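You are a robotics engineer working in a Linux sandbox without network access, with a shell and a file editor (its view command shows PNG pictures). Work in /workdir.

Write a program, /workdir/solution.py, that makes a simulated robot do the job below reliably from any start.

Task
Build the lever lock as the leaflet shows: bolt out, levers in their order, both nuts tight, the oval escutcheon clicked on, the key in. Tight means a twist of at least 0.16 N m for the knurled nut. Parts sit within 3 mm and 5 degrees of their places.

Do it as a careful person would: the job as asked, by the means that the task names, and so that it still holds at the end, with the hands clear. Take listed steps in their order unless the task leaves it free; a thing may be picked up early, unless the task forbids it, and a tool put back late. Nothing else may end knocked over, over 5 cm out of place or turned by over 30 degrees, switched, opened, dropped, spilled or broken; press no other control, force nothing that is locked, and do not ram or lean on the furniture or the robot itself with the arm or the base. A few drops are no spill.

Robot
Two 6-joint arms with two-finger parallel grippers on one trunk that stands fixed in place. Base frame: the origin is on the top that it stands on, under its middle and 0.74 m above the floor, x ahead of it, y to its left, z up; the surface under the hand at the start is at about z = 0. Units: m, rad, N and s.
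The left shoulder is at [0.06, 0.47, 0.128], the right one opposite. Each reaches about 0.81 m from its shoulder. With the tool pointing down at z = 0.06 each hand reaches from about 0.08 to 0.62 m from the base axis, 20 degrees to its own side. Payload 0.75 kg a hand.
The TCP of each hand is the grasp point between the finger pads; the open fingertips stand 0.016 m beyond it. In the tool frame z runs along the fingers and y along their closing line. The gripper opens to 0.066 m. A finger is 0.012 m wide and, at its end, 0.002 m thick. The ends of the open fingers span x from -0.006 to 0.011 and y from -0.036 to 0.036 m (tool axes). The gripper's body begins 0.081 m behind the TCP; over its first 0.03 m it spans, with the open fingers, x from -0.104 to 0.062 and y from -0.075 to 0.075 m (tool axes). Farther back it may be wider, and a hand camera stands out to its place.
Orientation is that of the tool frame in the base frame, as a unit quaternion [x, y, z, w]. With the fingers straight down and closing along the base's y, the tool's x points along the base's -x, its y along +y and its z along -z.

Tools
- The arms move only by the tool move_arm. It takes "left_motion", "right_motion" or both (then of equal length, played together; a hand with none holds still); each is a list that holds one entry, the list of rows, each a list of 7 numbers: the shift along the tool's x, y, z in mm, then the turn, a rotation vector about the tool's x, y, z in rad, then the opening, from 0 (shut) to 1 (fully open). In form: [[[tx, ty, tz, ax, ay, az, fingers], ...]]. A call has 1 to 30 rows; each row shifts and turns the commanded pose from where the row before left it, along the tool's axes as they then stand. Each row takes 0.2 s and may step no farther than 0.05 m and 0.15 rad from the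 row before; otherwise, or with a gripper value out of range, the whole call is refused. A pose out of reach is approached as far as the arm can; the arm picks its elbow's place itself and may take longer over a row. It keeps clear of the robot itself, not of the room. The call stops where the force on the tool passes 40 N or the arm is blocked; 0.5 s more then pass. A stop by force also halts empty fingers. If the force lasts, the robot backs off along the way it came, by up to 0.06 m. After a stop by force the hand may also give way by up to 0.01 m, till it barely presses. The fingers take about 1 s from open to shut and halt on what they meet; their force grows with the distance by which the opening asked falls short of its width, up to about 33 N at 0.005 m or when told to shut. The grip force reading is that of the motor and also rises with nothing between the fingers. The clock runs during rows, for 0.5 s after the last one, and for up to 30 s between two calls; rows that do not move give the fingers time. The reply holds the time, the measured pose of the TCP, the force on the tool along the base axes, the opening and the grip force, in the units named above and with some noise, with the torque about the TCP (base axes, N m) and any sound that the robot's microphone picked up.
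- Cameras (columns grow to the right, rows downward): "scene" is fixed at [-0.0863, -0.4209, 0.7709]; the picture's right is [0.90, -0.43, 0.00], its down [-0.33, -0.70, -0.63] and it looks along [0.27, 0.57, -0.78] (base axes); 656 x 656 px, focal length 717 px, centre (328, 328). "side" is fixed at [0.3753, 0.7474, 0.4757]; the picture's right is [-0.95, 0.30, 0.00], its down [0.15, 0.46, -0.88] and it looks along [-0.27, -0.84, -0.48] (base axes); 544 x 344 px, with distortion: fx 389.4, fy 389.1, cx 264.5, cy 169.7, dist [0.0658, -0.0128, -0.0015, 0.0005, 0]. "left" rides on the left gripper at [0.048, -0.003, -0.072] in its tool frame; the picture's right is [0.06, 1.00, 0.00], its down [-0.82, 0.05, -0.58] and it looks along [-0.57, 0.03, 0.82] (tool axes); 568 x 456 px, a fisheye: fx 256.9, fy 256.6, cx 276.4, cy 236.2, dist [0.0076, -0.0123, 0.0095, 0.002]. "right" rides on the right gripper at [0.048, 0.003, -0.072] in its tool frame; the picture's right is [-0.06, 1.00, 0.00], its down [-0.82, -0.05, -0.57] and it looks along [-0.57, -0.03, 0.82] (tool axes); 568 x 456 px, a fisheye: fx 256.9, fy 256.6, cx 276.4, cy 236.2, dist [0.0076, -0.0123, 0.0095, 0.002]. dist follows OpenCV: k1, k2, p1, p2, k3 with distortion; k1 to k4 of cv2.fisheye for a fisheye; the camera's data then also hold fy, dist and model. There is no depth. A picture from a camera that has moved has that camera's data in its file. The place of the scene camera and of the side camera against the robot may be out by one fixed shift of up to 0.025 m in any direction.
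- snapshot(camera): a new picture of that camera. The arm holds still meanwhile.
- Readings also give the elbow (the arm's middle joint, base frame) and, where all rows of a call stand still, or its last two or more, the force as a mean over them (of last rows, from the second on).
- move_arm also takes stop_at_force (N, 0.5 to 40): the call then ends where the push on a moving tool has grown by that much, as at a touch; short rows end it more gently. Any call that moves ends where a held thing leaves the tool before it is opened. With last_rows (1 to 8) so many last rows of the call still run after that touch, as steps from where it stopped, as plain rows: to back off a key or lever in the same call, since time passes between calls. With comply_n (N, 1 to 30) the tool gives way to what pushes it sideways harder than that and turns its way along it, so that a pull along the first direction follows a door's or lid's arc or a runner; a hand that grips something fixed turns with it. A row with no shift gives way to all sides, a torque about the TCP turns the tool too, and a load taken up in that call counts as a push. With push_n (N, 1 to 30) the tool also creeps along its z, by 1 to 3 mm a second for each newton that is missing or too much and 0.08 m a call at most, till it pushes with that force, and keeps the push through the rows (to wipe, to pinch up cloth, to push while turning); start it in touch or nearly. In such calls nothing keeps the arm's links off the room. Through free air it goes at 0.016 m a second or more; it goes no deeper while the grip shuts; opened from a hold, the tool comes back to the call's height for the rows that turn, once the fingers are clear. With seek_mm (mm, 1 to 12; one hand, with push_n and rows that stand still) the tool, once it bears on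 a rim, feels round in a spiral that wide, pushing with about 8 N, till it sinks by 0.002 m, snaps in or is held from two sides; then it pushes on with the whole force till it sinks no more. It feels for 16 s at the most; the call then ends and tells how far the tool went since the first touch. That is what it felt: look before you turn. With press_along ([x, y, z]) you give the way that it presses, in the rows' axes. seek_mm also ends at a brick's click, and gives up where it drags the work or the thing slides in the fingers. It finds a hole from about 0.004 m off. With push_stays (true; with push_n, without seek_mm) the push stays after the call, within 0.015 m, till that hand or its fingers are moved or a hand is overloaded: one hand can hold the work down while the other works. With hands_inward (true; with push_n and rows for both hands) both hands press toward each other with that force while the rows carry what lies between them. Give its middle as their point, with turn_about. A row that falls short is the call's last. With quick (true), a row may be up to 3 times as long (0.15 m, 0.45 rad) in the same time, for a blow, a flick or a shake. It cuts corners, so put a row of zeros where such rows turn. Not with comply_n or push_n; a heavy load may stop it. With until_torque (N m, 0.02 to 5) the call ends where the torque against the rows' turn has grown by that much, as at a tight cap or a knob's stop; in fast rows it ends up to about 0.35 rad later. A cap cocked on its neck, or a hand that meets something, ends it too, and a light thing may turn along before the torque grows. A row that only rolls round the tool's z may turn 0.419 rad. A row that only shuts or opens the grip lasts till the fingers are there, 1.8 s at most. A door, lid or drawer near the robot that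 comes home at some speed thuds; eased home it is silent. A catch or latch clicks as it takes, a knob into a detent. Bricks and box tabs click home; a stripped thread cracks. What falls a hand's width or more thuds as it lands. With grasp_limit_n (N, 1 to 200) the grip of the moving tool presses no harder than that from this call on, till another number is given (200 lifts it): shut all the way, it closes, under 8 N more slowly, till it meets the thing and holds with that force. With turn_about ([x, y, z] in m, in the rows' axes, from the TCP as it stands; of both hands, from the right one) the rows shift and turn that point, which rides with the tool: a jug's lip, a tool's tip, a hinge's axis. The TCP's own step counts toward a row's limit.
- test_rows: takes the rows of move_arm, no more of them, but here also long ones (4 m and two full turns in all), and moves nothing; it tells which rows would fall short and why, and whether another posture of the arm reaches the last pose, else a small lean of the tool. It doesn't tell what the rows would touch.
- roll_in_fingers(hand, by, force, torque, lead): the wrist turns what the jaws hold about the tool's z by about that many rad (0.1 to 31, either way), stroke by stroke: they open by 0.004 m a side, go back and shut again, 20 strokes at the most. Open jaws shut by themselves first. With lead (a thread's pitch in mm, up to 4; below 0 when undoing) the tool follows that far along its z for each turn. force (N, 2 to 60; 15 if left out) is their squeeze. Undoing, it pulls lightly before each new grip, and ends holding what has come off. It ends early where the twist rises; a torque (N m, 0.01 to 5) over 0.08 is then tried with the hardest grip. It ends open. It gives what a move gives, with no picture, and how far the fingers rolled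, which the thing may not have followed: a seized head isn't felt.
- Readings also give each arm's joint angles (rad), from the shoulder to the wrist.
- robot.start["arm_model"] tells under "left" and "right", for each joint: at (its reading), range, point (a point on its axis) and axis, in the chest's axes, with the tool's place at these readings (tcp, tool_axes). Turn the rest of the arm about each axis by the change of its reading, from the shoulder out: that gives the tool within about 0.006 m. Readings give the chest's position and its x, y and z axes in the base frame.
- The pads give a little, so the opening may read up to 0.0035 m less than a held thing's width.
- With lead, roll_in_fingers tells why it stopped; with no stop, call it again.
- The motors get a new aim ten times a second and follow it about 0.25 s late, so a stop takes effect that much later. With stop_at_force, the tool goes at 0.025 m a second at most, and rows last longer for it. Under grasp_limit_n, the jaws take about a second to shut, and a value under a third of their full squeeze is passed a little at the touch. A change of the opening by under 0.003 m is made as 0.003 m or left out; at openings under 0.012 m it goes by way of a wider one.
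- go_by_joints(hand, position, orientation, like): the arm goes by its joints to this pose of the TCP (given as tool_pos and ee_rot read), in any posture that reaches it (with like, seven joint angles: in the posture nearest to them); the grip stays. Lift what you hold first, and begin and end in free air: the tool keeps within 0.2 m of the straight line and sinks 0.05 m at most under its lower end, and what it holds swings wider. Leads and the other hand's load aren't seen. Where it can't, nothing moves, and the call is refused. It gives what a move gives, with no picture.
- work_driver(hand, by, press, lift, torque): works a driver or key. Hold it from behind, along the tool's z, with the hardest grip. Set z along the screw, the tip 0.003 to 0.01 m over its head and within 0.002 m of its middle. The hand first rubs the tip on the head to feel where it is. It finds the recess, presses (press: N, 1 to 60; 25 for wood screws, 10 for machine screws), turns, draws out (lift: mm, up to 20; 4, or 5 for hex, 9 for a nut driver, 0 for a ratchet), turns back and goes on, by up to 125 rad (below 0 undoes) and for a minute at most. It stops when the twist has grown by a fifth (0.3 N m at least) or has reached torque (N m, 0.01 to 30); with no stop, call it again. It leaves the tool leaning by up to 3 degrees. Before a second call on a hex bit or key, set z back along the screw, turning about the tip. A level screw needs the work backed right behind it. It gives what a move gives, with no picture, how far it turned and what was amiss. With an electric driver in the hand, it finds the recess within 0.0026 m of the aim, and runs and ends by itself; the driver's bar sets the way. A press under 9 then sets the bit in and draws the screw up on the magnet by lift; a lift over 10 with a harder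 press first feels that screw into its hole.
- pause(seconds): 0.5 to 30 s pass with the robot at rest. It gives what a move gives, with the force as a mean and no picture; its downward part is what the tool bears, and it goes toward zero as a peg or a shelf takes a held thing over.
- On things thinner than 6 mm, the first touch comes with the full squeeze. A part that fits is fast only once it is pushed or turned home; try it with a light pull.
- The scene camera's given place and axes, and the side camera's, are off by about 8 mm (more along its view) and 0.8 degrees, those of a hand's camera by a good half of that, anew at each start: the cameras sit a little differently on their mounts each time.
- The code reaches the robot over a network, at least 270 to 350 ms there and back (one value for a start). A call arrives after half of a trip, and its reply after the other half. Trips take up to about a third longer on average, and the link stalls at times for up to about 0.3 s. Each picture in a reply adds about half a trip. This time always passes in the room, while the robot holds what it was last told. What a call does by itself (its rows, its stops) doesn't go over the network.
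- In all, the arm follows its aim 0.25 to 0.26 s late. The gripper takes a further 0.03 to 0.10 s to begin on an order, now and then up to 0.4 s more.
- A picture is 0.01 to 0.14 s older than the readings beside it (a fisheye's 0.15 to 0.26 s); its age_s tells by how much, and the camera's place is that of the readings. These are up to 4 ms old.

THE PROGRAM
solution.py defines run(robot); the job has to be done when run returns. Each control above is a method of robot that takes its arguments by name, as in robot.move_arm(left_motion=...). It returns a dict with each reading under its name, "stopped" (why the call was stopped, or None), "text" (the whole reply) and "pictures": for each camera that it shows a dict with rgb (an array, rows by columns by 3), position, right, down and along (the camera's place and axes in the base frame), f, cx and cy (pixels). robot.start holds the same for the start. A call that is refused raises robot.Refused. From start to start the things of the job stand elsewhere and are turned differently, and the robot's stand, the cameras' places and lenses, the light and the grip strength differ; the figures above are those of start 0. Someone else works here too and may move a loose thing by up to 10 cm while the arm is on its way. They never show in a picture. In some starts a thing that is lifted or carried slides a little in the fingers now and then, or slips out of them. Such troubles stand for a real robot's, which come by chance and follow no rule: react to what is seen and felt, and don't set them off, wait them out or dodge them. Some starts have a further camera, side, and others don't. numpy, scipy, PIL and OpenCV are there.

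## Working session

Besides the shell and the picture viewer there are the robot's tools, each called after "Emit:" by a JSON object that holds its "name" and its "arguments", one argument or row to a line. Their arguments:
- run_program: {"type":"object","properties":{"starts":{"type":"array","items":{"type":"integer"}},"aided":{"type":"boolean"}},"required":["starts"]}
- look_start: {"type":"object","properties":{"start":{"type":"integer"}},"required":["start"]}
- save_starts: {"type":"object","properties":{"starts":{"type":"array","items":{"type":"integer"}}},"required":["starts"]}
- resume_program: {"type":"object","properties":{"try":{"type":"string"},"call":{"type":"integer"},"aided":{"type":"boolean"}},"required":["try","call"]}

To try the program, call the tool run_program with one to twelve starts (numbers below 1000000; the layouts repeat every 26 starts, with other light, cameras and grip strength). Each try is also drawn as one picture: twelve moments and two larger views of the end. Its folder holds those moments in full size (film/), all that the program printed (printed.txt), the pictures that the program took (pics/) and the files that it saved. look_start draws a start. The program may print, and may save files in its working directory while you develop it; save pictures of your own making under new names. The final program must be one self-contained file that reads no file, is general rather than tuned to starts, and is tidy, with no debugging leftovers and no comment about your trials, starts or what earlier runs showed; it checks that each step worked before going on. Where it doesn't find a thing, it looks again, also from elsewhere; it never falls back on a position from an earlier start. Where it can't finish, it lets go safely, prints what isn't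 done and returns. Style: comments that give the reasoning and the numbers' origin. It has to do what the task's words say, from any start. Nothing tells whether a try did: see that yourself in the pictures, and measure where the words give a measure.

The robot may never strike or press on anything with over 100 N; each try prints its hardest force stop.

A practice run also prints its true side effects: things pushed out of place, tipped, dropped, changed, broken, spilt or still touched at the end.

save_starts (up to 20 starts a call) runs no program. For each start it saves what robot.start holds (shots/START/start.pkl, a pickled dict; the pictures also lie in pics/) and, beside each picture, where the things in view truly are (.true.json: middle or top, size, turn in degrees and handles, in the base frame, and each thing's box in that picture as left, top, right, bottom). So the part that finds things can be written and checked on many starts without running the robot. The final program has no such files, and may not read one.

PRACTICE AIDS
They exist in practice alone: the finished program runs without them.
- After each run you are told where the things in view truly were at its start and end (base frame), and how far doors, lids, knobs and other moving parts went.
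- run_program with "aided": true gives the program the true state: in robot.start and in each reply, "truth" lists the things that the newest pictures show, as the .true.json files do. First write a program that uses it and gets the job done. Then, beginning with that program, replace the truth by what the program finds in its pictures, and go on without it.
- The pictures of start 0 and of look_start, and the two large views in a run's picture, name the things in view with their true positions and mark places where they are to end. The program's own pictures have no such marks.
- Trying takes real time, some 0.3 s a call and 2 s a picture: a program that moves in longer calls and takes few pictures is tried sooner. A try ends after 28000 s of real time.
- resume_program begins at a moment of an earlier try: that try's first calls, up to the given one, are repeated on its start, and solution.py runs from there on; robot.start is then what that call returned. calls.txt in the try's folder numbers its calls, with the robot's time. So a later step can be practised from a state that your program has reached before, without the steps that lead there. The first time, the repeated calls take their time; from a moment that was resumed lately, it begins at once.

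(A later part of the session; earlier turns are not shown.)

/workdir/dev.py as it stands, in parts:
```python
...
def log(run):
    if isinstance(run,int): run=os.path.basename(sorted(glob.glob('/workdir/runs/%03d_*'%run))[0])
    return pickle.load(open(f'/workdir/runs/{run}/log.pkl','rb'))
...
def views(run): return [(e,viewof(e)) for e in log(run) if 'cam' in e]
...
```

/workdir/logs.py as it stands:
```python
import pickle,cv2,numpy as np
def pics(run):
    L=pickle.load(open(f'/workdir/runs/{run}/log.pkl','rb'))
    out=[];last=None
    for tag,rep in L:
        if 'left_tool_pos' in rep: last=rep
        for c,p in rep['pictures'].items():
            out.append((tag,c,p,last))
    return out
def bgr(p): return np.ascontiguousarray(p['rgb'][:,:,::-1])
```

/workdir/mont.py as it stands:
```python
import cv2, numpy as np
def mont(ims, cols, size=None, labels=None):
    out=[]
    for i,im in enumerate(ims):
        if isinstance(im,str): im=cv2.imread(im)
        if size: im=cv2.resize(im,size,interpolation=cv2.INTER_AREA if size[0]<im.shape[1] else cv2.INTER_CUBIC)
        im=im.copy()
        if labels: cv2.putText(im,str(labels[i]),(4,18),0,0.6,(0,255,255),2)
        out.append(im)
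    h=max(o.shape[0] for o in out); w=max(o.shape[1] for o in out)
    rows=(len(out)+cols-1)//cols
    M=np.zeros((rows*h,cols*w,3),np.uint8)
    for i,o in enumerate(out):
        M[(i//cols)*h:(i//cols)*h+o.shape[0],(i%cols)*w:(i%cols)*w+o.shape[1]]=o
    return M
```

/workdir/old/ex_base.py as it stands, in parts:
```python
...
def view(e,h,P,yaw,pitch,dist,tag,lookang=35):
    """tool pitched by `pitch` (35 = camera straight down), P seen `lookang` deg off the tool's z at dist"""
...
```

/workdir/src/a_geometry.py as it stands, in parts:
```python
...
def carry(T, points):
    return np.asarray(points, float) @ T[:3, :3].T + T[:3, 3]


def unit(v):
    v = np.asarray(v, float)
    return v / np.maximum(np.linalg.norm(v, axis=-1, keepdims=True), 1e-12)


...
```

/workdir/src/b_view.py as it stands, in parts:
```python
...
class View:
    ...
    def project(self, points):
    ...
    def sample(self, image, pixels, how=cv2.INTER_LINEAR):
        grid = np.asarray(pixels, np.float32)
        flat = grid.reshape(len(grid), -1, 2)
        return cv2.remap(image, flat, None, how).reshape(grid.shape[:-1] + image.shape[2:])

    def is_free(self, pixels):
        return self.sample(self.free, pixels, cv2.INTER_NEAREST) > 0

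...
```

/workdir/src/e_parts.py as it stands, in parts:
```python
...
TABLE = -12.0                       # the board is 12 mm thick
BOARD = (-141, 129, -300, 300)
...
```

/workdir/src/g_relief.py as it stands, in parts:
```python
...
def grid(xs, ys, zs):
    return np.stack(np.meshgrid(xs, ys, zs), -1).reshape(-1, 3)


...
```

Emit:
{"name": "run_program", "arguments": {
  "starts": [6,10,13,14,15,18,19,20,21,28,29,30],
  "aided": true
}}

```text
start 6: the program ran to its end; ended at 86 s after 32 calls; force stops 0; side effects: none; picture: runs/014_start6/film.png
truly, at the start (base frame, m): lock bolt middle [0.351, -0.016, 0.023], turned -127.0 degrees; red-tipped lever middle [0.278, 0.226, 0.023], turned -90.0 degrees; white-tipped lever middle [0.131, 0.226, 0.023], turned -90.0 degrees; blue-tipped lever middle [0.204, 0.331, 0.023], turned -90.0 degrees; black-tipped lever middle [0.277, 0.331, 0.023], turned -90.0 degrees; green-tipped lever middle [0.13, 0.331, 0.023], turned -90.0 degrees; purple-tipped lever middle [0.203, 0.226, 0.023], turned -90.0 degrees; spring comb middle [0.329, 0.294, 0.022], turned 86.0 degrees; ward block middle [0.113, 0.097, 0.02], turned 100.0 degrees; lock cap middle [0.206, -0.07, 0.019], turned -90.0 degrees; six-lever key middle [0.133, -0.17, 0.054], turned -90.0 degrees; knurled nut middle [0.203, -0.238, 0.011], turned 178.0 degrees; knurled nut middle [0.231, -0.277, 0.007], turned -114.0 degrees; oval escutcheon middle [0.105, -0.055, 0.024], turned 0.0 degrees; lock leaflet middle [0.528, 0.106, 0.133], turned -88.0 degrees; lever lock case middle [0.211, 0.08, 0.03], turned -90.0 degrees
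truly, at the end (base frame, m): lock bolt middle [0.351, -0.016, 0.023], turned -127.0 degrees; red-tipped lever middle [0.278, 0.226, 0.023], turned -90.0 degrees; white-tipped lever middle [0.131, 0.226, 0.023], turned -90.0 degrees; blue-tipped lever middle [0.204, 0.331, 0.023], turned -90.0 degrees; black-tipped lever middle [0.277, 0.331, 0.023], turned -90.0 degrees; green-tipped lever middle [0.13, 0.331, 0.023], turned -90.0 degrees; purple-tipped lever middle [0.203, 0.226, 0.023], turned -90.0 degrees; spring comb middle [0.329, 0.294, 0.022], turned 86.0 degrees; ward block middle [0.113, 0.097, 0.02], turned 100.0 degrees; lock cap middle [0.206, -0.07, 0.019], turned -90.0 degrees; six-lever key middle [0.133, -0.17, 0.054], turned -90.0 degrees; knurled nut middle [0.203, -0.238, 0.011], turned 178.0 degrees; knurled nut middle [0.231, -0.277, 0.007], turned -114.0 degrees; oval escutcheon middle [0.105, -0.055, 0.024], turned 0.0 degrees; lever lock case middle [0.211, 0.08, 0.03], turned -90.0 degrees; lock kit board middle [0.205, 0.08, 0.019], turned -90.0 degrees
calls 32 secs 106

start 10: the program ran to its end; ended at 28 s after 11 calls; force stops 0; side effects: none; picture: runs/014_start10/film.png
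truly, at the start (base frame, m): lock bolt middle [0.365, 0.014, 0.02], turned -110.0 degrees; red-tipped lever middle [0.278, 0.226, 0.023], turned -90.0 degrees; white-tipped lever middle [0.131, 0.226, 0.023], turned -90.0 degrees; blue-tipped lever middle [0.204, 0.331, 0.023], turned -90.0 degrees; black-tipped lever middle [0.277, 0.331, 0.023], turned -90.0 degrees; green-tipped lever middle [0.13, 0.331, 0.023], turned -90.0 degrees; purple-tipped lever middle [0.203, 0.226, 0.023], turned -90.0 degrees; spring comb middle [0.356, -0.09, 0.011], turned 45.0 degrees; ward block middle [0.086, -0.172, 0.02], turned 91.0 degrees; lock cap middle [0.206, -0.07, 0.019], turned -90.0 degrees; six-lever key middle [0.133, -0.17, 0.054], turned -90.0 degrees; knurled nut middle [0.228, -0.245, 0.007], turned 41.0 degrees; knurled nut middle [0.24, -0.272, 0.007], turned 118.0 degrees; oval escutcheon middle [0.105, -0.055, 0.024], turned 0.0 degrees; lever lock case middle [0.211, 0.08, 0.03], turned -90.0 degrees; lock kit board middle [0.205, 0.08, 0.019], turned -90.0 degrees
truly, at the end (base frame, m): lock bolt middle [0.365, 0.014, 0.02], turned -110.0 degrees; red-tipped lever middle [0.278, 0.226, 0.023], turned -90.0 degrees; white-tipped lever middle [0.131, 0.226, 0.023], turned -90.0 degrees; blue-tipped lever middle [0.204, 0.331, 0.023], turned -90.0 degrees; black-tipped lever middle [0.277, 0.331, 0.023], turned -90.0 degrees; green-tipped lever middle [0.13, 0.331, 0.023], turned -90.0 degrees; purple-tipped lever middle [0.203, 0.226, 0.023], turned -90.0 degrees; spring comb middle [0.356, -0.09, 0.011], turned 45.0 degrees; ward block middle [0.086, -0.172, 0.02], turned 91.0 degrees; lock cap middle [0.206, -0.07, 0.019], turned -90.0 degrees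; six-lever key middle [0.133, -0.17, 0.054], turned -90.0 degrees; knurled nut middle [0.228, -0.245, 0.007], turned 41.0 degrees; knurled nut middle [0.24, -0.272, 0.007], turned 118.0 degrees; oval escutcheon middle [0.105, -0.055, 0.024], turned 0.0 degrees; lock leaflet middle [0.53, 0.065, 0.133], turned -89.0 degrees; lever lock case middle [0.211, 0.08, 0.03], turned -90.0 degrees
Traceback (most recent call last):
  File "solution.py", line 1249, in run
    try: work(spy)
         ~~~~^^^^^
  File "solution.py", line 1271, in work
    L.reach(shift(z=100)@L.tool)
    ~~~~~~~^^^^^^^^^^^^^^^^^^^^^
  File "solution.py", line 811, in reach
    raise Trouble("out of the %s arm's reach" % self.hand)
<run_path>.Trouble: out of the left arm's reach

calls 11 secs 37

start 13: the program ran to its end; ended at 81 s after 30 calls; force stops 0; side effects: none; picture: runs/014_start13/film.png
truly, at the start (base frame, m): lock bolt middle [0.34, -0.023, 0.025], turned -73.0 degrees; red-tipped lever middle [0.278, 0.226, 0.023], turned -90.0 degrees; white-tipped lever middle [0.131, 0.226, 0.023], turned -90.0 degrees; blue-tipped lever middle [0.204, 0.331, 0.023], turned -90.0 degrees; black-tipped lever middle [0.277, 0.331, 0.023], turned -90.0 degrees; green-tipped lever middle [0.13, 0.331, 0.023], turned -90.0 degrees; purple-tipped lever middle [0.203, 0.226, 0.023], turned -90.0 degrees; spring comb middle [0.322, 0.106, 0.022], turned 156.0 degrees; ward block middle [0.059, 0.34, 0.016], turned -42.0 degrees; lock cap middle [0.206, -0.07, 0.019], turned -90.0 degrees; six-lever key middle [0.133, -0.17, 0.054], turned -90.0 degrees; knurled nut middle [0.333, -0.151, 0.019], turned 60.0 degrees; knurled nut middle [0.231, -0.253, 0.007], turned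 -162.0 degrees; oval escutcheon middle [0.105, -0.055, 0.024], turned 0.0 degrees; lock leaflet middle [0.505, 0.15, 0.133], turned -96.0 degrees; lever lock case middle [0.211, 0.08, 0.03], turned -90.0 degrees
truly, at the end (base frame, m): lock bolt middle [0.34, -0.023, 0.025], turned -73.0 degrees; red-tipped lever middle [0.278, 0.226, 0.023], turned -90.0 degrees; white-tipped lever middle [0.131, 0.226, 0.023], turned -90.0 degrees; blue-tipped lever middle [0.204, 0.331, 0.023], turned -90.0 degrees; black-tipped lever middle [0.277, 0.331, 0.023], turned -90.0 degrees; green-tipped lever middle [0.13, 0.331, 0.023], turned -90.0 degrees; purple-tipped lever middle [0.203, 0.226, 0.023], turned -90.0 degrees; spring comb middle [0.322, 0.106, 0.022], turned 156.0 degrees; ward block middle [0.059, 0.34, 0.016], turned -42.0 degrees; lock cap middle [0.206, -0.07, 0.019], turned -90.0 degrees; six-lever key middle [0.133, -0.17, 0.054], turned -90.0 degrees; knurled nut middle [0.333, -0.151, 0.019], turned 60.0 degrees; knurled nut middle [0.231, -0.253, 0.007], turned -162.0 degrees; oval escutcheon middle [0.105, -0.055, 0.024], turned 0.0 degrees; lever lock case middle [0.211, 0.08, 0.03], turned -90.0 degrees; lock kit board middle [0.205, 0.08, 0.019], turned -90.0 degrees
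calls 30 secs 104

start 14: the program ran to its end; ended at 23 s after 9 calls; force stops 0; side effects: none; picture: runs/014_start14/film.png
truly, at the start (base frame, m): lock bolt middle [0.355, -0.002, 0.025], turned -90.0 degrees; red-tipped lever middle [0.328, 0.276, 0.023], turned -90.0 degrees; white-tipped lever middle [0.181, 0.276, 0.023], turned -90.0 degrees; blue-tipped lever middle [0.254, 0.381, 0.023], turned -90.0 degrees; black-tipped lever middle [0.327, 0.381, 0.023], turned -90.0 degrees; green-tipped lever middle [0.18, 0.381, 0.023], turned -90.0 degrees; purple-tipped lever middle [0.253, 0.276, 0.023], turned -90.0 degrees; spring comb middle [0.418, 0.0, 0.01], turned 175.0 degrees; ward block middle [0.114, -0.133, 0.018], turned 113.0 degrees; lock cap middle [0.256, -0.02, 0.019], turned -90.0 degrees; six-lever key middle [0.183, -0.12, 0.054], turned -90.0 degrees; knurled nut middle [0.431, -0.135, 0.007], turned -105.0 degrees; knurled nut middle [0.233, -0.13, 0.019], turned 176.0 degrees; oval escutcheon middle [0.155, -0.005, 0.024], turned 0.0 degrees; lever lock case middle [0.261, 0.13, 0.03], turned -90.0 degrees; lock kit board middle [0.255, 0.13, 0.019], turned -90.0 degrees
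truly, at the end (base frame, m): lock bolt middle [0.355, -0.002, 0.025], turned -90.0 degrees; red-tipped lever middle [0.328, 0.276, 0.023], turned -90.0 degrees; white-tipped lever middle [0.181, 0.276, 0.023], turned -90.0 degrees; blue-tipped lever middle [0.254, 0.381, 0.023], turned -90.0 degrees; black-tipped lever middle [0.327, 0.381, 0.023], turned -90.0 degrees; green-tipped lever middle [0.18, 0.381, 0.023], turned -90.0 degrees; purple-tipped lever middle [0.253, 0.276, 0.023], turned -90.0 degrees; spring comb middle [0.418, 0.0, 0.01], turned 175.0 degrees; ward block middle [0.114, -0.133, 0.018], turned 113.0 degrees; lock cap middle [0.256, -0.02, 0.019], turned -90.0 degrees; six-lever key middle [0.183, -0.12, 0.054], turned -90.0 degrees; knurled nut middle [0.431, -0.135, 0.007], turned -105.0 degrees; knurled nut middle [0.233, -0.13, 0.019], turned 176.0 degrees; oval escutcheon middle [0.155, -0.005, 0.024], turned 0.0 degrees; lock leaflet middle [0.564, 0.108, 0.133], turned -90.0 degrees; lever lock case middle [0.261, 0.13, 0.03], turned -90.0 degrees
Traceback (most recent call last):
  File "solution.py", line 1249, in run
    try: work(spy)
         ~~~~^^^^^
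  File "solution.py", line 1271, in work
    L.reach(shift(z=100)@L.tool)
    ~~~~~~~^^^^^^^^^^^^^^^^^^^^^
  File "solution.py", line 811, in reach
    raise Trouble("out of the %s arm's reach" % self.hand)
<run_path>.Trouble: out of the left arm's reach

calls 9 secs 24

start 15: the program ran to its end; ended at 78 s after 31 calls; force stops 0; side effects: none; picture: runs/014_start15/film.png
truly, at the start (base frame, m): lock bolt middle [0.389, -0.067, 0.026], turned -165.0 degrees; red-tipped lever middle [0.327, 0.276, 0.023], turned -90.0 degrees; white-tipped lever middle [0.18, 0.276, 0.023], turned -90.0 degrees; blue-tipped lever middle [0.254, 0.381, 0.023], turned -90.0 degrees; black-tipped lever middle [0.327, 0.381, 0.023], turned -90.0 degrees; green-tipped lever middle [0.18, 0.381, 0.023], turned -90.0 degrees; purple-tipped lever middle [0.253, 0.276, 0.023], turned -90.0 degrees; spring comb middle [0.377, 0.23, 0.022], turned 138.0 degrees; ward block middle [0.124, 0.33, 0.02], turned -172.0 degrees; lock cap middle [0.256, -0.02, 0.019], turned -90.0 degrees; six-lever key middle [0.183, -0.12, 0.054], turned -90.0 degrees; knurled nut middle [0.372, -0.142, 0.019], turned -96.0 degrees; knurled nut middle [0.241, -0.18, 0.011], turned 165.0 degrees; oval escutcheon middle [0.155, -0.005, 0.024], turned 0.0 degrees; lever lock case middle [0.261, 0.13, 0.03], turned -90.0 degrees; lock kit board middle [0.255, 0.13, 0.019], turned -90.0 degrees
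truly, at the end (base frame, m): lock bolt middle [0.389, -0.067, 0.026], turned -165.0 degrees; red-tipped lever middle [0.327, 0.276, 0.023], turned -90.0 degrees; white-tipped lever middle [0.18, 0.276, 0.023], turned -90.0 degrees; blue-tipped lever middle [0.254, 0.381, 0.023], turned -90.0 degrees; black-tipped lever middle [0.327, 0.381, 0.023], turned -90.0 degrees; green-tipped lever middle [0.18, 0.381, 0.023], turned -90.0 degrees; purple-tipped lever middle [0.253, 0.276, 0.023], turned -90.0 degrees; spring comb middle [0.377, 0.23, 0.022], turned 138.0 degrees; ward block middle [0.124, 0.33, 0.02], turned -172.0 degrees; lock cap middle [0.256, -0.02, 0.019], turned -90.0 degrees; six-lever key middle [0.183, -0.12, 0.054], turned -90.0 degrees; knurled nut middle [0.372, -0.142, 0.019], turned -96.0 degrees; knurled nut middle [0.241, -0.18, 0.011], turned 165.0 degrees; oval escutcheon middle [0.155, -0.005, 0.024], turned 0.0 degrees; lever lock case middle [0.261, 0.13, 0.03], turned -90.0 degrees; lock kit board middle [0.255, 0.13, 0.019], turned -90.0 degrees
calls 31 secs 99

start 18: the program ran to its end; ended at 83 s after 31 calls; force stops 0; side effects: none; picture: runs/014_start18/film.png
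truly, at the start (base frame, m): lock bolt middle [0.425, -0.064, 0.013], turned 87.0 degrees; red-tipped lever middle [0.328, 0.276, 0.023], turned -90.0 degrees; white-tipped lever middle [0.181, 0.276, 0.023], turned -90.0 degrees; blue-tipped lever middle [0.254, 0.381, 0.023], turned -90.0 degrees; black-tipped lever middle [0.327, 0.381, 0.023], turned -90.0 degrees; green-tipped lever middle [0.18, 0.381, 0.023], turned -90.0 degrees; purple-tipped lever middle [0.253, 0.276, 0.023], turned -90.0 degrees; spring comb middle [0.409, 0.251, 0.004], turned 102.0 degrees; ward block middle [0.147, 0.09, 0.02], turned -34.0 degrees; lock cap middle [0.256, -0.02, 0.019], turned -90.0 degrees; six-lever key middle [0.183, -0.12, 0.054], turned -90.0 degrees; knurled nut middle [0.243, -0.115, 0.019], turned -70.0 degrees; knurled nut middle [0.242, -0.223, 0.007], turned 52.0 degrees; oval escutcheon middle [0.155, -0.005, 0.024], turned 0.0 degrees; lever lock case middle [0.261, 0.13, 0.03], turned -90.0 degrees; lock kit board middle [0.255, 0.13, 0.019], turned -90.0 degrees
truly, at the end (base frame, m): lock bolt middle [0.425, -0.064, 0.013], turned 87.0 degrees; red-tipped lever middle [0.328, 0.276, 0.023], turned -90.0 degrees; white-tipped lever middle [0.181, 0.276, 0.023], turned -90.0 degrees; blue-tipped lever middle [0.254, 0.381, 0.023], turned -90.0 degrees; black-tipped lever middle [0.327, 0.381, 0.023], turned -90.0 degrees; green-tipped lever middle [0.18, 0.381, 0.023], turned -90.0 degrees; purple-tipped lever middle [0.253, 0.276, 0.023], turned -90.0 degrees; spring comb middle [0.409, 0.251, 0.004], turned 102.0 degrees; ward block middle [0.147, 0.09, 0.02], turned -34.0 degrees; lock cap middle [0.256, -0.02, 0.019], turned -90.0 degrees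; six-lever key middle [0.183, -0.12, 0.054], turned -90.0 degrees; knurled nut middle [0.243, -0.115, 0.019], turned -70.0 degrees; knurled nut middle [0.242, -0.223, 0.007], turned 52.0 degrees; oval escutcheon middle [0.155, -0.005, 0.024], turned 0.0 degrees; lever lock case middle [0.261, 0.13, 0.03], turned -90.0 degrees; lock kit board middle [0.255, 0.13, 0.019], turned -90.0 degrees
calls 31 secs 98

start 19: the program ran to its end; ended at 82 s after 31 calls; force stops 0; side effects: none; picture: runs/014_start19/film.png
truly, at the start (base frame, m): lock bolt middle [0.407, -0.112, 0.021], turned -66.0 degrees; red-tipped lever middle [0.328, 0.276, 0.023], turned -90.0 degrees; white-tipped lever middle [0.181, 0.276, 0.023], turned -90.0 degrees; blue-tipped lever middle [0.254, 0.381, 0.023], turned -90.0 degrees; black-tipped lever middle [0.327, 0.381, 0.023], turned -90.0 degrees; green-tipped lever middle [0.18, 0.381, 0.023], turned -90.0 degrees; purple-tipped lever middle [0.253, 0.276, 0.023], turned -90.0 degrees; spring comb middle [0.362, 0.148, 0.022], turned -123.0 degrees; ward block middle [0.176, 0.096, 0.02], turned -99.0 degrees; lock cap middle [0.256, -0.02, 0.019], turned -90.0 degrees; six-lever key middle [0.183, -0.12, 0.054], turned -90.0 degrees; knurled nut middle [0.261, -0.151, 0.019], turned 175.0 degrees; knurled nut middle [0.309, -0.164, 0.019], turned -147.0 degrees; oval escutcheon middle [0.155, -0.005, 0.024], turned 0.0 degrees; lever lock case middle [0.261, 0.13, 0.03], turned -90.0 degrees; lock kit board middle [0.255, 0.13, 0.019], turned -90.0 degrees
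truly, at the end (base frame, m): lock bolt middle [0.407, -0.112, 0.021], turned -66.0 degrees; red-tipped lever middle [0.328, 0.276, 0.023], turned -90.0 degrees; white-tipped lever middle [0.181, 0.276, 0.023], turned -90.0 degrees; blue-tipped lever middle [0.254, 0.381, 0.023], turned -90.0 degrees; black-tipped lever middle [0.327, 0.381, 0.023], turned -90.0 degrees; green-tipped lever middle [0.18, 0.381, 0.023], turned -90.0 degrees; purple-tipped lever middle [0.253, 0.276, 0.023], turned -90.0 degrees; spring comb middle [0.362, 0.148, 0.022], turned -123.0 degrees; ward block middle [0.176, 0.096, 0.02], turned -99.0 degrees; lock cap middle [0.256, -0.02, 0.019], turned -90.0 degrees; six-lever key middle [0.183, -0.12, 0.054], turned -90.0 degrees; knurled nut middle [0.261, -0.151, 0.019], turned 175.0 degrees; knurled nut middle [0.309, -0.164, 0.019], turned -147.0 degrees; oval escutcheon middle [0.155, -0.005, 0.024], turned 0.0 degrees; lever lock case middle [0.261, 0.13, 0.03], turned -90.0 degrees; lock kit board middle [0.255, 0.13, 0.019], turned -90.0 degrees
calls 31 secs 102

start 20: the program ran to its end; ended at 81 s after 31 calls; force stops 0; side effects: none; picture: runs/014_start20/film.png
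truly, at the start (base frame, m): lock bolt middle [0.305, -0.053, 0.025], turned -90.0 degrees; red-tipped lever middle [0.278, 0.226, 0.023], turned -90.0 degrees; white-tipped lever middle [0.131, 0.226, 0.023], turned -90.0 degrees; blue-tipped lever middle [0.204, 0.331, 0.023], turned -90.0 degrees; black-tipped lever middle [0.277, 0.331, 0.023], turned -90.0 degrees; green-tipped lever middle [0.13, 0.331, 0.023], turned -90.0 degrees; purple-tipped lever middle [0.203, 0.226, 0.023], turned -90.0 degrees; spring comb middle [0.362, 0.003, 0.004], turned -69.0 degrees; ward block middle [0.061, 0.144, 0.017], turned -172.0 degrees; lock cap middle [0.206, -0.07, 0.019], turned -90.0 degrees; six-lever key middle [0.133, -0.17, 0.054], turned -90.0 degrees; knurled nut middle [0.193, -0.198, 0.019], turned 35.0 degrees; knurled nut middle [0.201, -0.268, 0.007], turned 121.0 degrees; oval escutcheon middle [0.105, -0.055, 0.024], turned 0.0 degrees; lever lock case middle [0.211, 0.08, 0.03], turned -90.0 degrees; lock leaflet middle [0.496, 0.042, 0.133], turned -89.0 degrees
truly, at the end (base frame, m): lock bolt middle [0.305, -0.053, 0.025], turned -90.0 degrees; red-tipped lever middle [0.278, 0.226, 0.023], turned -90.0 degrees; white-tipped lever middle [0.131, 0.226, 0.023], turned -90.0 degrees; blue-tipped lever middle [0.204, 0.331, 0.023], turned -90.0 degrees; black-tipped lever middle [0.277, 0.331, 0.023], turned -90.0 degrees; green-tipped lever middle [0.13, 0.331, 0.023], turned -90.0 degrees; purple-tipped lever middle [0.203, 0.226, 0.023], turned -90.0 degrees; spring comb middle [0.362, 0.003, 0.004], turned -69.0 degrees; ward block middle [0.061, 0.144, 0.017], turned -172.0 degrees; lock cap middle [0.206, -0.07, 0.019], turned -90.0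 degrees; six-lever key middle [0.133, -0.17, 0.054], turned -90.0 degrees; knurled nut middle [0.193, -0.198, 0.019], turned 35.0 degrees; knurled nut middle [0.201, -0.268, 0.007], turned 121.0 degrees; oval escutcheon middle [0.105, -0.055, 0.024], turned 0.0 degrees; lever lock case middle [0.211, 0.08, 0.03], turned -90.0 degrees; lock kit board middle [0.205, 0.08, 0.019], turned -90.0 degrees
calls 31 secs 102

start 21: the program ran to its end; ended at 83 s after 31 calls; force stops 0; side effects: none; picture: runs/014_start21/film.png
truly, at the start (base frame, m): lock bolt middle [0.43, 0.084, 0.013], turned 85.0 degrees; red-tipped lever middle [0.328, 0.276, 0.023], turned -90.0 degrees; white-tipped lever middle [0.181, 0.276, 0.023], turned -90.0 degrees; blue-tipped lever middle [0.254, 0.381, 0.023], turned -90.0 degrees; black-tipped lever middle [0.327, 0.381, 0.023], turned -90.0 degrees; green-tipped lever middle [0.18, 0.381, 0.023], turned -90.0 degrees; purple-tipped lever middle [0.253, 0.276, 0.023], turned -90.0 degrees; spring comb middle [0.427, 0.336, 0.01], turned 44.0 degrees; ward block middle [0.112, -0.066, 0.017], turned -175.0 degrees; lock cap middle [0.256, -0.02, 0.019], turned -90.0 degrees; six-lever key middle [0.183, -0.12, 0.054], turned -90.0 degrees; knurled nut middle [0.412, -0.148, 0.011], turned -98.0 degrees; knurled nut middle [0.328, -0.217, 0.007], turned -106.0 degrees; oval escutcheon middle [0.155, -0.005, 0.024], turned 0.0 degrees; lever lock case middle [0.261, 0.13, 0.03], turned -90.0 degrees; lock kit board middle [0.255, 0.13, 0.019], turned -90.0 degrees
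truly, at the end (base frame, m): lock bolt middle [0.43, 0.084, 0.013], turned 85.0 degrees; red-tipped lever middle [0.328, 0.276, 0.023], turned -90.0 degrees; white-tipped lever middle [0.181, 0.276, 0.023], turned -90.0 degrees; blue-tipped lever middle [0.254, 0.381, 0.023], turned -90.0 degrees; black-tipped lever middle [0.327, 0.381, 0.023], turned -90.0 degrees; green-tipped lever middle [0.18, 0.381, 0.023], turned -90.0 degrees; purple-tipped lever middle [0.253, 0.276, 0.023], turned -90.0 degrees; spring comb middle [0.427, 0.336, 0.01], turned 44.0 degrees; ward block middle [0.112, -0.066, 0.017], turned -175.0 degrees; lock cap middle [0.256, -0.02, 0.019], turned -90.0 degrees; six-lever key middle [0.183, -0.12, 0.054], turned -90.0 degrees; knurled nut middle [0.412, -0.148, 0.011], turned -98.0 degrees; knurled nut middle [0.328, -0.217, 0.007], turned -106.0 degrees; oval escutcheon middle [0.155, -0.005, 0.024], turned 0.0 degrees; lever lock case middle [0.261, 0.13, 0.03], turned -90.0 degrees; lock kit board middle [0.255, 0.13, 0.019], turned -90.0 degrees
calls 31 secs 109

start 28: the program ran to its end; ended at 81 s after 30 calls; force stops 0; side effects: none; picture: runs/014_start28/film.png
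truly, at the start (base frame, m): lock bolt middle [0.355, -0.002, 0.025], turned -90.0 degrees; red-tipped lever middle [0.328, 0.276, 0.023], turned -90.0 degrees; white-tipped lever middle [0.181, 0.276, 0.023], turned -90.0 degrees; blue-tipped lever middle [0.254, 0.381, 0.023], turned -90.0 degrees; black-tipped lever middle [0.327, 0.381, 0.023], turned -90.0 degrees; green-tipped lever middle [0.18, 0.381, 0.023], turned -90.0 degrees; purple-tipped lever middle [0.253, 0.276, 0.023], turned -90.0 degrees; spring comb middle [0.414, -0.036, 0.004], turned 25.0 degrees; ward block middle [0.17, 0.071, 0.02], turned 102.0 degrees; lock cap middle [0.256, -0.02, 0.019], turned -90.0 degrees; six-lever key middle [0.183, -0.12, 0.054], turned -90.0 degrees; knurled nut middle [0.363, -0.134, 0.019], turned -123.0 degrees; knurled nut middle [0.283, -0.178, 0.012], turned 159.0 degrees; oval escutcheon middle [0.155, -0.005, 0.024], turned 0.0 degrees; lever lock case middle [0.261, 0.13, 0.03], turned -90.0 degrees; lock kit board middle [0.255, 0.13, 0.019], turned -90.0 degrees
truly, at the end (base frame, m): lock bolt middle [0.355, -0.002, 0.025], turned -90.0 degrees; red-tipped lever middle [0.328, 0.276, 0.023], turned -90.0 degrees; white-tipped lever middle [0.181, 0.276, 0.023], turned -90.0 degrees; blue-tipped lever middle [0.254, 0.381, 0.023], turned -90.0 degrees; black-tipped lever middle [0.327, 0.381, 0.023], turned -90.0 degrees; green-tipped lever middle [0.18, 0.381, 0.023], turned -90.0 degrees; purple-tipped lever middle [0.253, 0.276, 0.023], turned -90.0 degrees; spring comb middle [0.414, -0.036, 0.004], turned 25.0 degrees; ward block middle [0.17, 0.071, 0.02], turned 102.0 degrees; lock cap middle [0.256, -0.02, 0.019], turned -90.0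 degrees; six-lever key middle [0.183, -0.12, 0.054], turned -90.0 degrees; knurled nut middle [0.363, -0.134, 0.019], turned -123.0 degrees; knurled nut middle [0.283, -0.178, 0.012], turned 159.0 degrees; oval escutcheon middle [0.155, -0.005, 0.024], turned 0.0 degrees; lever lock case middle [0.261, 0.13, 0.03], turned -90.0 degrees; lock kit board middle [0.255, 0.13, 0.019], turned -90.0 degrees
calls 30 secs 103

start 29: the program ran to its end; ended at 83 s after 31 calls; force stops 0; side effects: none; picture: runs/014_start29/film.png
truly, at the start (base frame, m): lock bolt middle [0.382, 0.005, 0.025], turned 104.0 degrees; red-tipped lever middle [0.328, 0.276, 0.023], turned -90.0 degrees; white-tipped lever middle [0.181, 0.276, 0.023], turned -90.0 degrees; blue-tipped lever middle [0.254, 0.381, 0.023], turned -90.0 degrees; black-tipped lever middle [0.327, 0.381, 0.023], turned -90.0 degrees; green-tipped lever middle [0.18, 0.381, 0.023], turned -90.0 degrees; purple-tipped lever middle [0.253, 0.276, 0.023], turned -90.0 degrees; spring comb middle [0.402, 0.095, 0.017], turned 173.0 degrees; ward block middle [0.148, 0.157, 0.02], turned 153.0 degrees; lock cap middle [0.256, -0.02, 0.019], turned -90.0 degrees; six-lever key middle [0.183, -0.12, 0.054], turned -90.0 degrees; knurled nut middle [0.342, -0.157, 0.019], turned 50.0 degrees; knurled nut middle [0.249, -0.213, 0.007], turned 103.0 degrees; oval escutcheon middle [0.155, -0.005, 0.024], turned 0.0 degrees; lever lock case middle [0.261, 0.13, 0.03], turned -90.0 degrees; lock kit board middle [0.255, 0.13, 0.019], turned -90.0 degrees
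truly, at the end (base frame, m): lock bolt middle [0.382, 0.005, 0.025], turned 104.0 degrees; red-tipped lever middle [0.328, 0.276, 0.023], turned -90.0 degrees; white-tipped lever middle [0.181, 0.276, 0.023], turned -90.0 degrees; blue-tipped lever middle [0.254, 0.381, 0.023], turned -90.0 degrees; black-tipped lever middle [0.327, 0.381, 0.023], turned -90.0 degrees; green-tipped lever middle [0.18, 0.381, 0.023], turned -90.0 degrees; purple-tipped lever middle [0.253, 0.276, 0.023], turned -90.0 degrees; spring comb middle [0.402, 0.095, 0.017], turned 173.0 degrees; ward block middle [0.148, 0.157, 0.02], turned 153.0 degrees; lock cap middle [0.256, -0.02, 0.019], turned -90.0 degrees; six-lever key middle [0.183, -0.12, 0.054], turned -90.0 degrees; knurled nut middle [0.342, -0.157, 0.019], turned 50.0 degrees; knurled nut middle [0.249, -0.213, 0.007], turned 103.0 degrees; oval escutcheon middle [0.155, -0.005, 0.024], turned 0.0 degrees; lever lock case middle [0.261, 0.13, 0.03], turned -90.0 degrees; lock kit board middle [0.255, 0.13, 0.019], turned -90.0 degrees
calls 31 secs 100

start 30: the program ran to its end; ended at 83 s after 30 calls; force stops 0; side effects: none; picture: runs/014_start30/film.png
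truly, at the start (base frame, m): lock bolt middle [0.406, -0.014, 0.018], turned -89.0 degrees; red-tipped lever middle [0.328, 0.276, 0.023], turned -90.0 degrees; white-tipped lever middle [0.181, 0.276, 0.023], turned -90.0 degrees; blue-tipped lever middle [0.254, 0.381, 0.023], turned -90.0 degrees; black-tipped lever middle [0.327, 0.381, 0.023], turned -90.0 degrees; green-tipped lever middle [0.18, 0.381, 0.023], turned -90.0 degrees; purple-tipped lever middle [0.253, 0.276, 0.023], turned -90.0 degrees; spring comb middle [0.403, 0.345, 0.01], turned -94.0 degrees; ward block middle [0.106, 0.325, 0.015], turned -144.0 degrees; lock cap middle [0.258, -0.013, 0.019], turned 88.0 degrees; six-lever key middle [0.183, -0.12, 0.054], turned -90.0 degrees; knurled nut middle [0.274, -0.203, 0.007], turned 25.0 degrees; knurled nut middle [0.421, -0.136, 0.007], turned -28.0 degrees; oval escutcheon middle [0.155, -0.005, 0.024], turned 0.0 degrees; lever lock case middle [0.261, 0.13, 0.03], turned -90.0 degrees; lock kit board middle [0.255, 0.13, 0.019], turned -90.0 degrees
truly, at the end (base frame, m): lock bolt middle [0.406, -0.014, 0.018], turned -89.0 degrees; red-tipped lever middle [0.328, 0.276, 0.023], turned -90.0 degrees; white-tipped lever middle [0.181, 0.276, 0.023], turned -90.0 degrees; blue-tipped lever middle [0.254, 0.381, 0.023], turned -90.0 degrees; black-tipped lever middle [0.327, 0.381, 0.023], turned -90.0 degrees; green-tipped lever middle [0.18, 0.381, 0.023], turned -90.0 degrees; purple-tipped lever middle [0.253, 0.276, 0.023], turned -90.0 degrees; spring comb middle [0.403, 0.345, 0.01], turned -94.0 degrees; ward block middle [0.106, 0.325, 0.015], turned -144.0 degrees; lock cap middle [0.258, -0.013, 0.019], turned 88.0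 degrees; six-lever key middle [0.183, -0.12, 0.054], turned -90.0 degrees; knurled nut middle [0.274, -0.203, 0.007], turned 25.0 degrees; knurled nut middle [0.421, -0.136, 0.007], turned -28.0 degrees; oval escutcheon middle [0.155, -0.005, 0.024], turned 0.0 degrees; lever lock case middle [0.261, 0.13, 0.03], turned -90.0 degrees; lock kit board middle [0.255, 0.13, 0.019], turned -90.0 degrees
calls 30 secs 98
```

```bash
cd /workdir && cat > fg.py <<'EOF'
from dev import *
STEP=2.0
SPOTS=grid(np.arange(-240,290,STEP),np.arange(-440,380,STEP),[0]).reshape(410,265,3)
def beyond_board(P):
    return np.maximum.reduce([BOARD[0]-P[...,0],P[...,0]-BOARD[1],BOARD[2]-P[...,1],P[...,1]-BOARD[3]])
SPOTS[...,2]=np.where(beyond_board(SPOTS)>0,TABLE,0)
def silhouette(view,shape,T):
    m=np.zeros(view.free.shape,np.uint8)
    for prism in shape.prisms:
        ring=prism.rings[0]; n=len(ring)
        px=np.round(16*np.clip(view.project(carry(T,prism.corners)),-999,1999)).astype(np.int32)
        for i in range(n):
            cv2.fillConvexPoly(m,px[[i,(i+1)%n,(i+1)%n+n,i+n]],1,shift=4)
        cv2.fillPoly(m,[px[n:]],1,shift=4)
    return m
def top_view(view):
    px=view.project(SPOTS)
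    col=np.log(view.sample(view.smoothed,px)+8)
    sight=unit(view.eye-SPOTS)
    ok=view.is_free(px)&(sight[...,2]>0.5)
    edge=beyond_board(SPOTS); top=beyond_board(SPOTS+sight*(-SPOTS[...,2:]/sight[...,2:]))
    feat=np.stack([col.mean(2),col[...,0]-col[...,1],col[...,1]-col[...,2]],-1)
    out=np.zeros(feat.shape,np.float32); valid=np.zeros(ok.shape,bool)
    for surf in (ok&(edge<-2),ok&(edge>2)&(top>2)):
        if surf.sum()<200: continue
        bg=np.median(feat[surf],axis=0)
        for tol in ((0.5,0.08,0.12),(0.2,0.05,0.07),(0.12,0.04,0.05)):
            w=(surf&(np.abs(feat-bg)<tol).all(2)).astype(np.float32)
            W=cv2.GaussianBlur(w,(0,0),8)[...,None]
            bg=(cv2.GaussianBlur(feat*w[...,None],(0,0),8)+0.01*bg)/(W+0.01)
        out[surf]=(feat-bg)[surf]; valid|=surf
    return out,valid,sight[...,2],view.sample(view.rgb,px)
if __name__=='__main__':
    ims=[]
    for run in sys.argv[1:]:
        V=[v for e,v in views(run) if 'close' not in e]
        S=np.zeros(SPOTS.shape); W=np.zeros(SPOTS.shape[:2]); C=np.zeros(SPOTS.shape);F=np.zeros(SPOTS.shape[:2])
        for v in V:
            d,ok,st,rgb=top_view(v); w=ok*st**4
            S+=d*w[...,None]; W+=w; C+=rgb*w[...,None]
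            f=(d/(0.2,0.06,0.08))**2; f=f.sum(2); F+=f/(f+1)*w
        W=np.maximum(W,1e-6)
        ims+= [np.clip(C/W[...,None],0,255).astype(np.uint8)[...,::-1], np.clip(128+S/W[...,None]*(150,600,400),0,255).astype(np.uint8)[...,::-1], cv2.cvtColor((255*F/W).astype(np.uint8),cv2.COLOR_GRAY2BGR)]
    ims=[cv2.resize(np.ascontiguousarray(i.transpose(1,0,2)[::-1,::-1]),None,fx=1.6,fy=1.6) for i in ims]
    cv2.imwrite('v/a.png',mont(ims,3))
EOF
time python3 fg.py 014_start29 014_start30 014_start21 013_start1
```

```text
real	0m6.530s
user	0m6.491s
sys	0m0.285s
```

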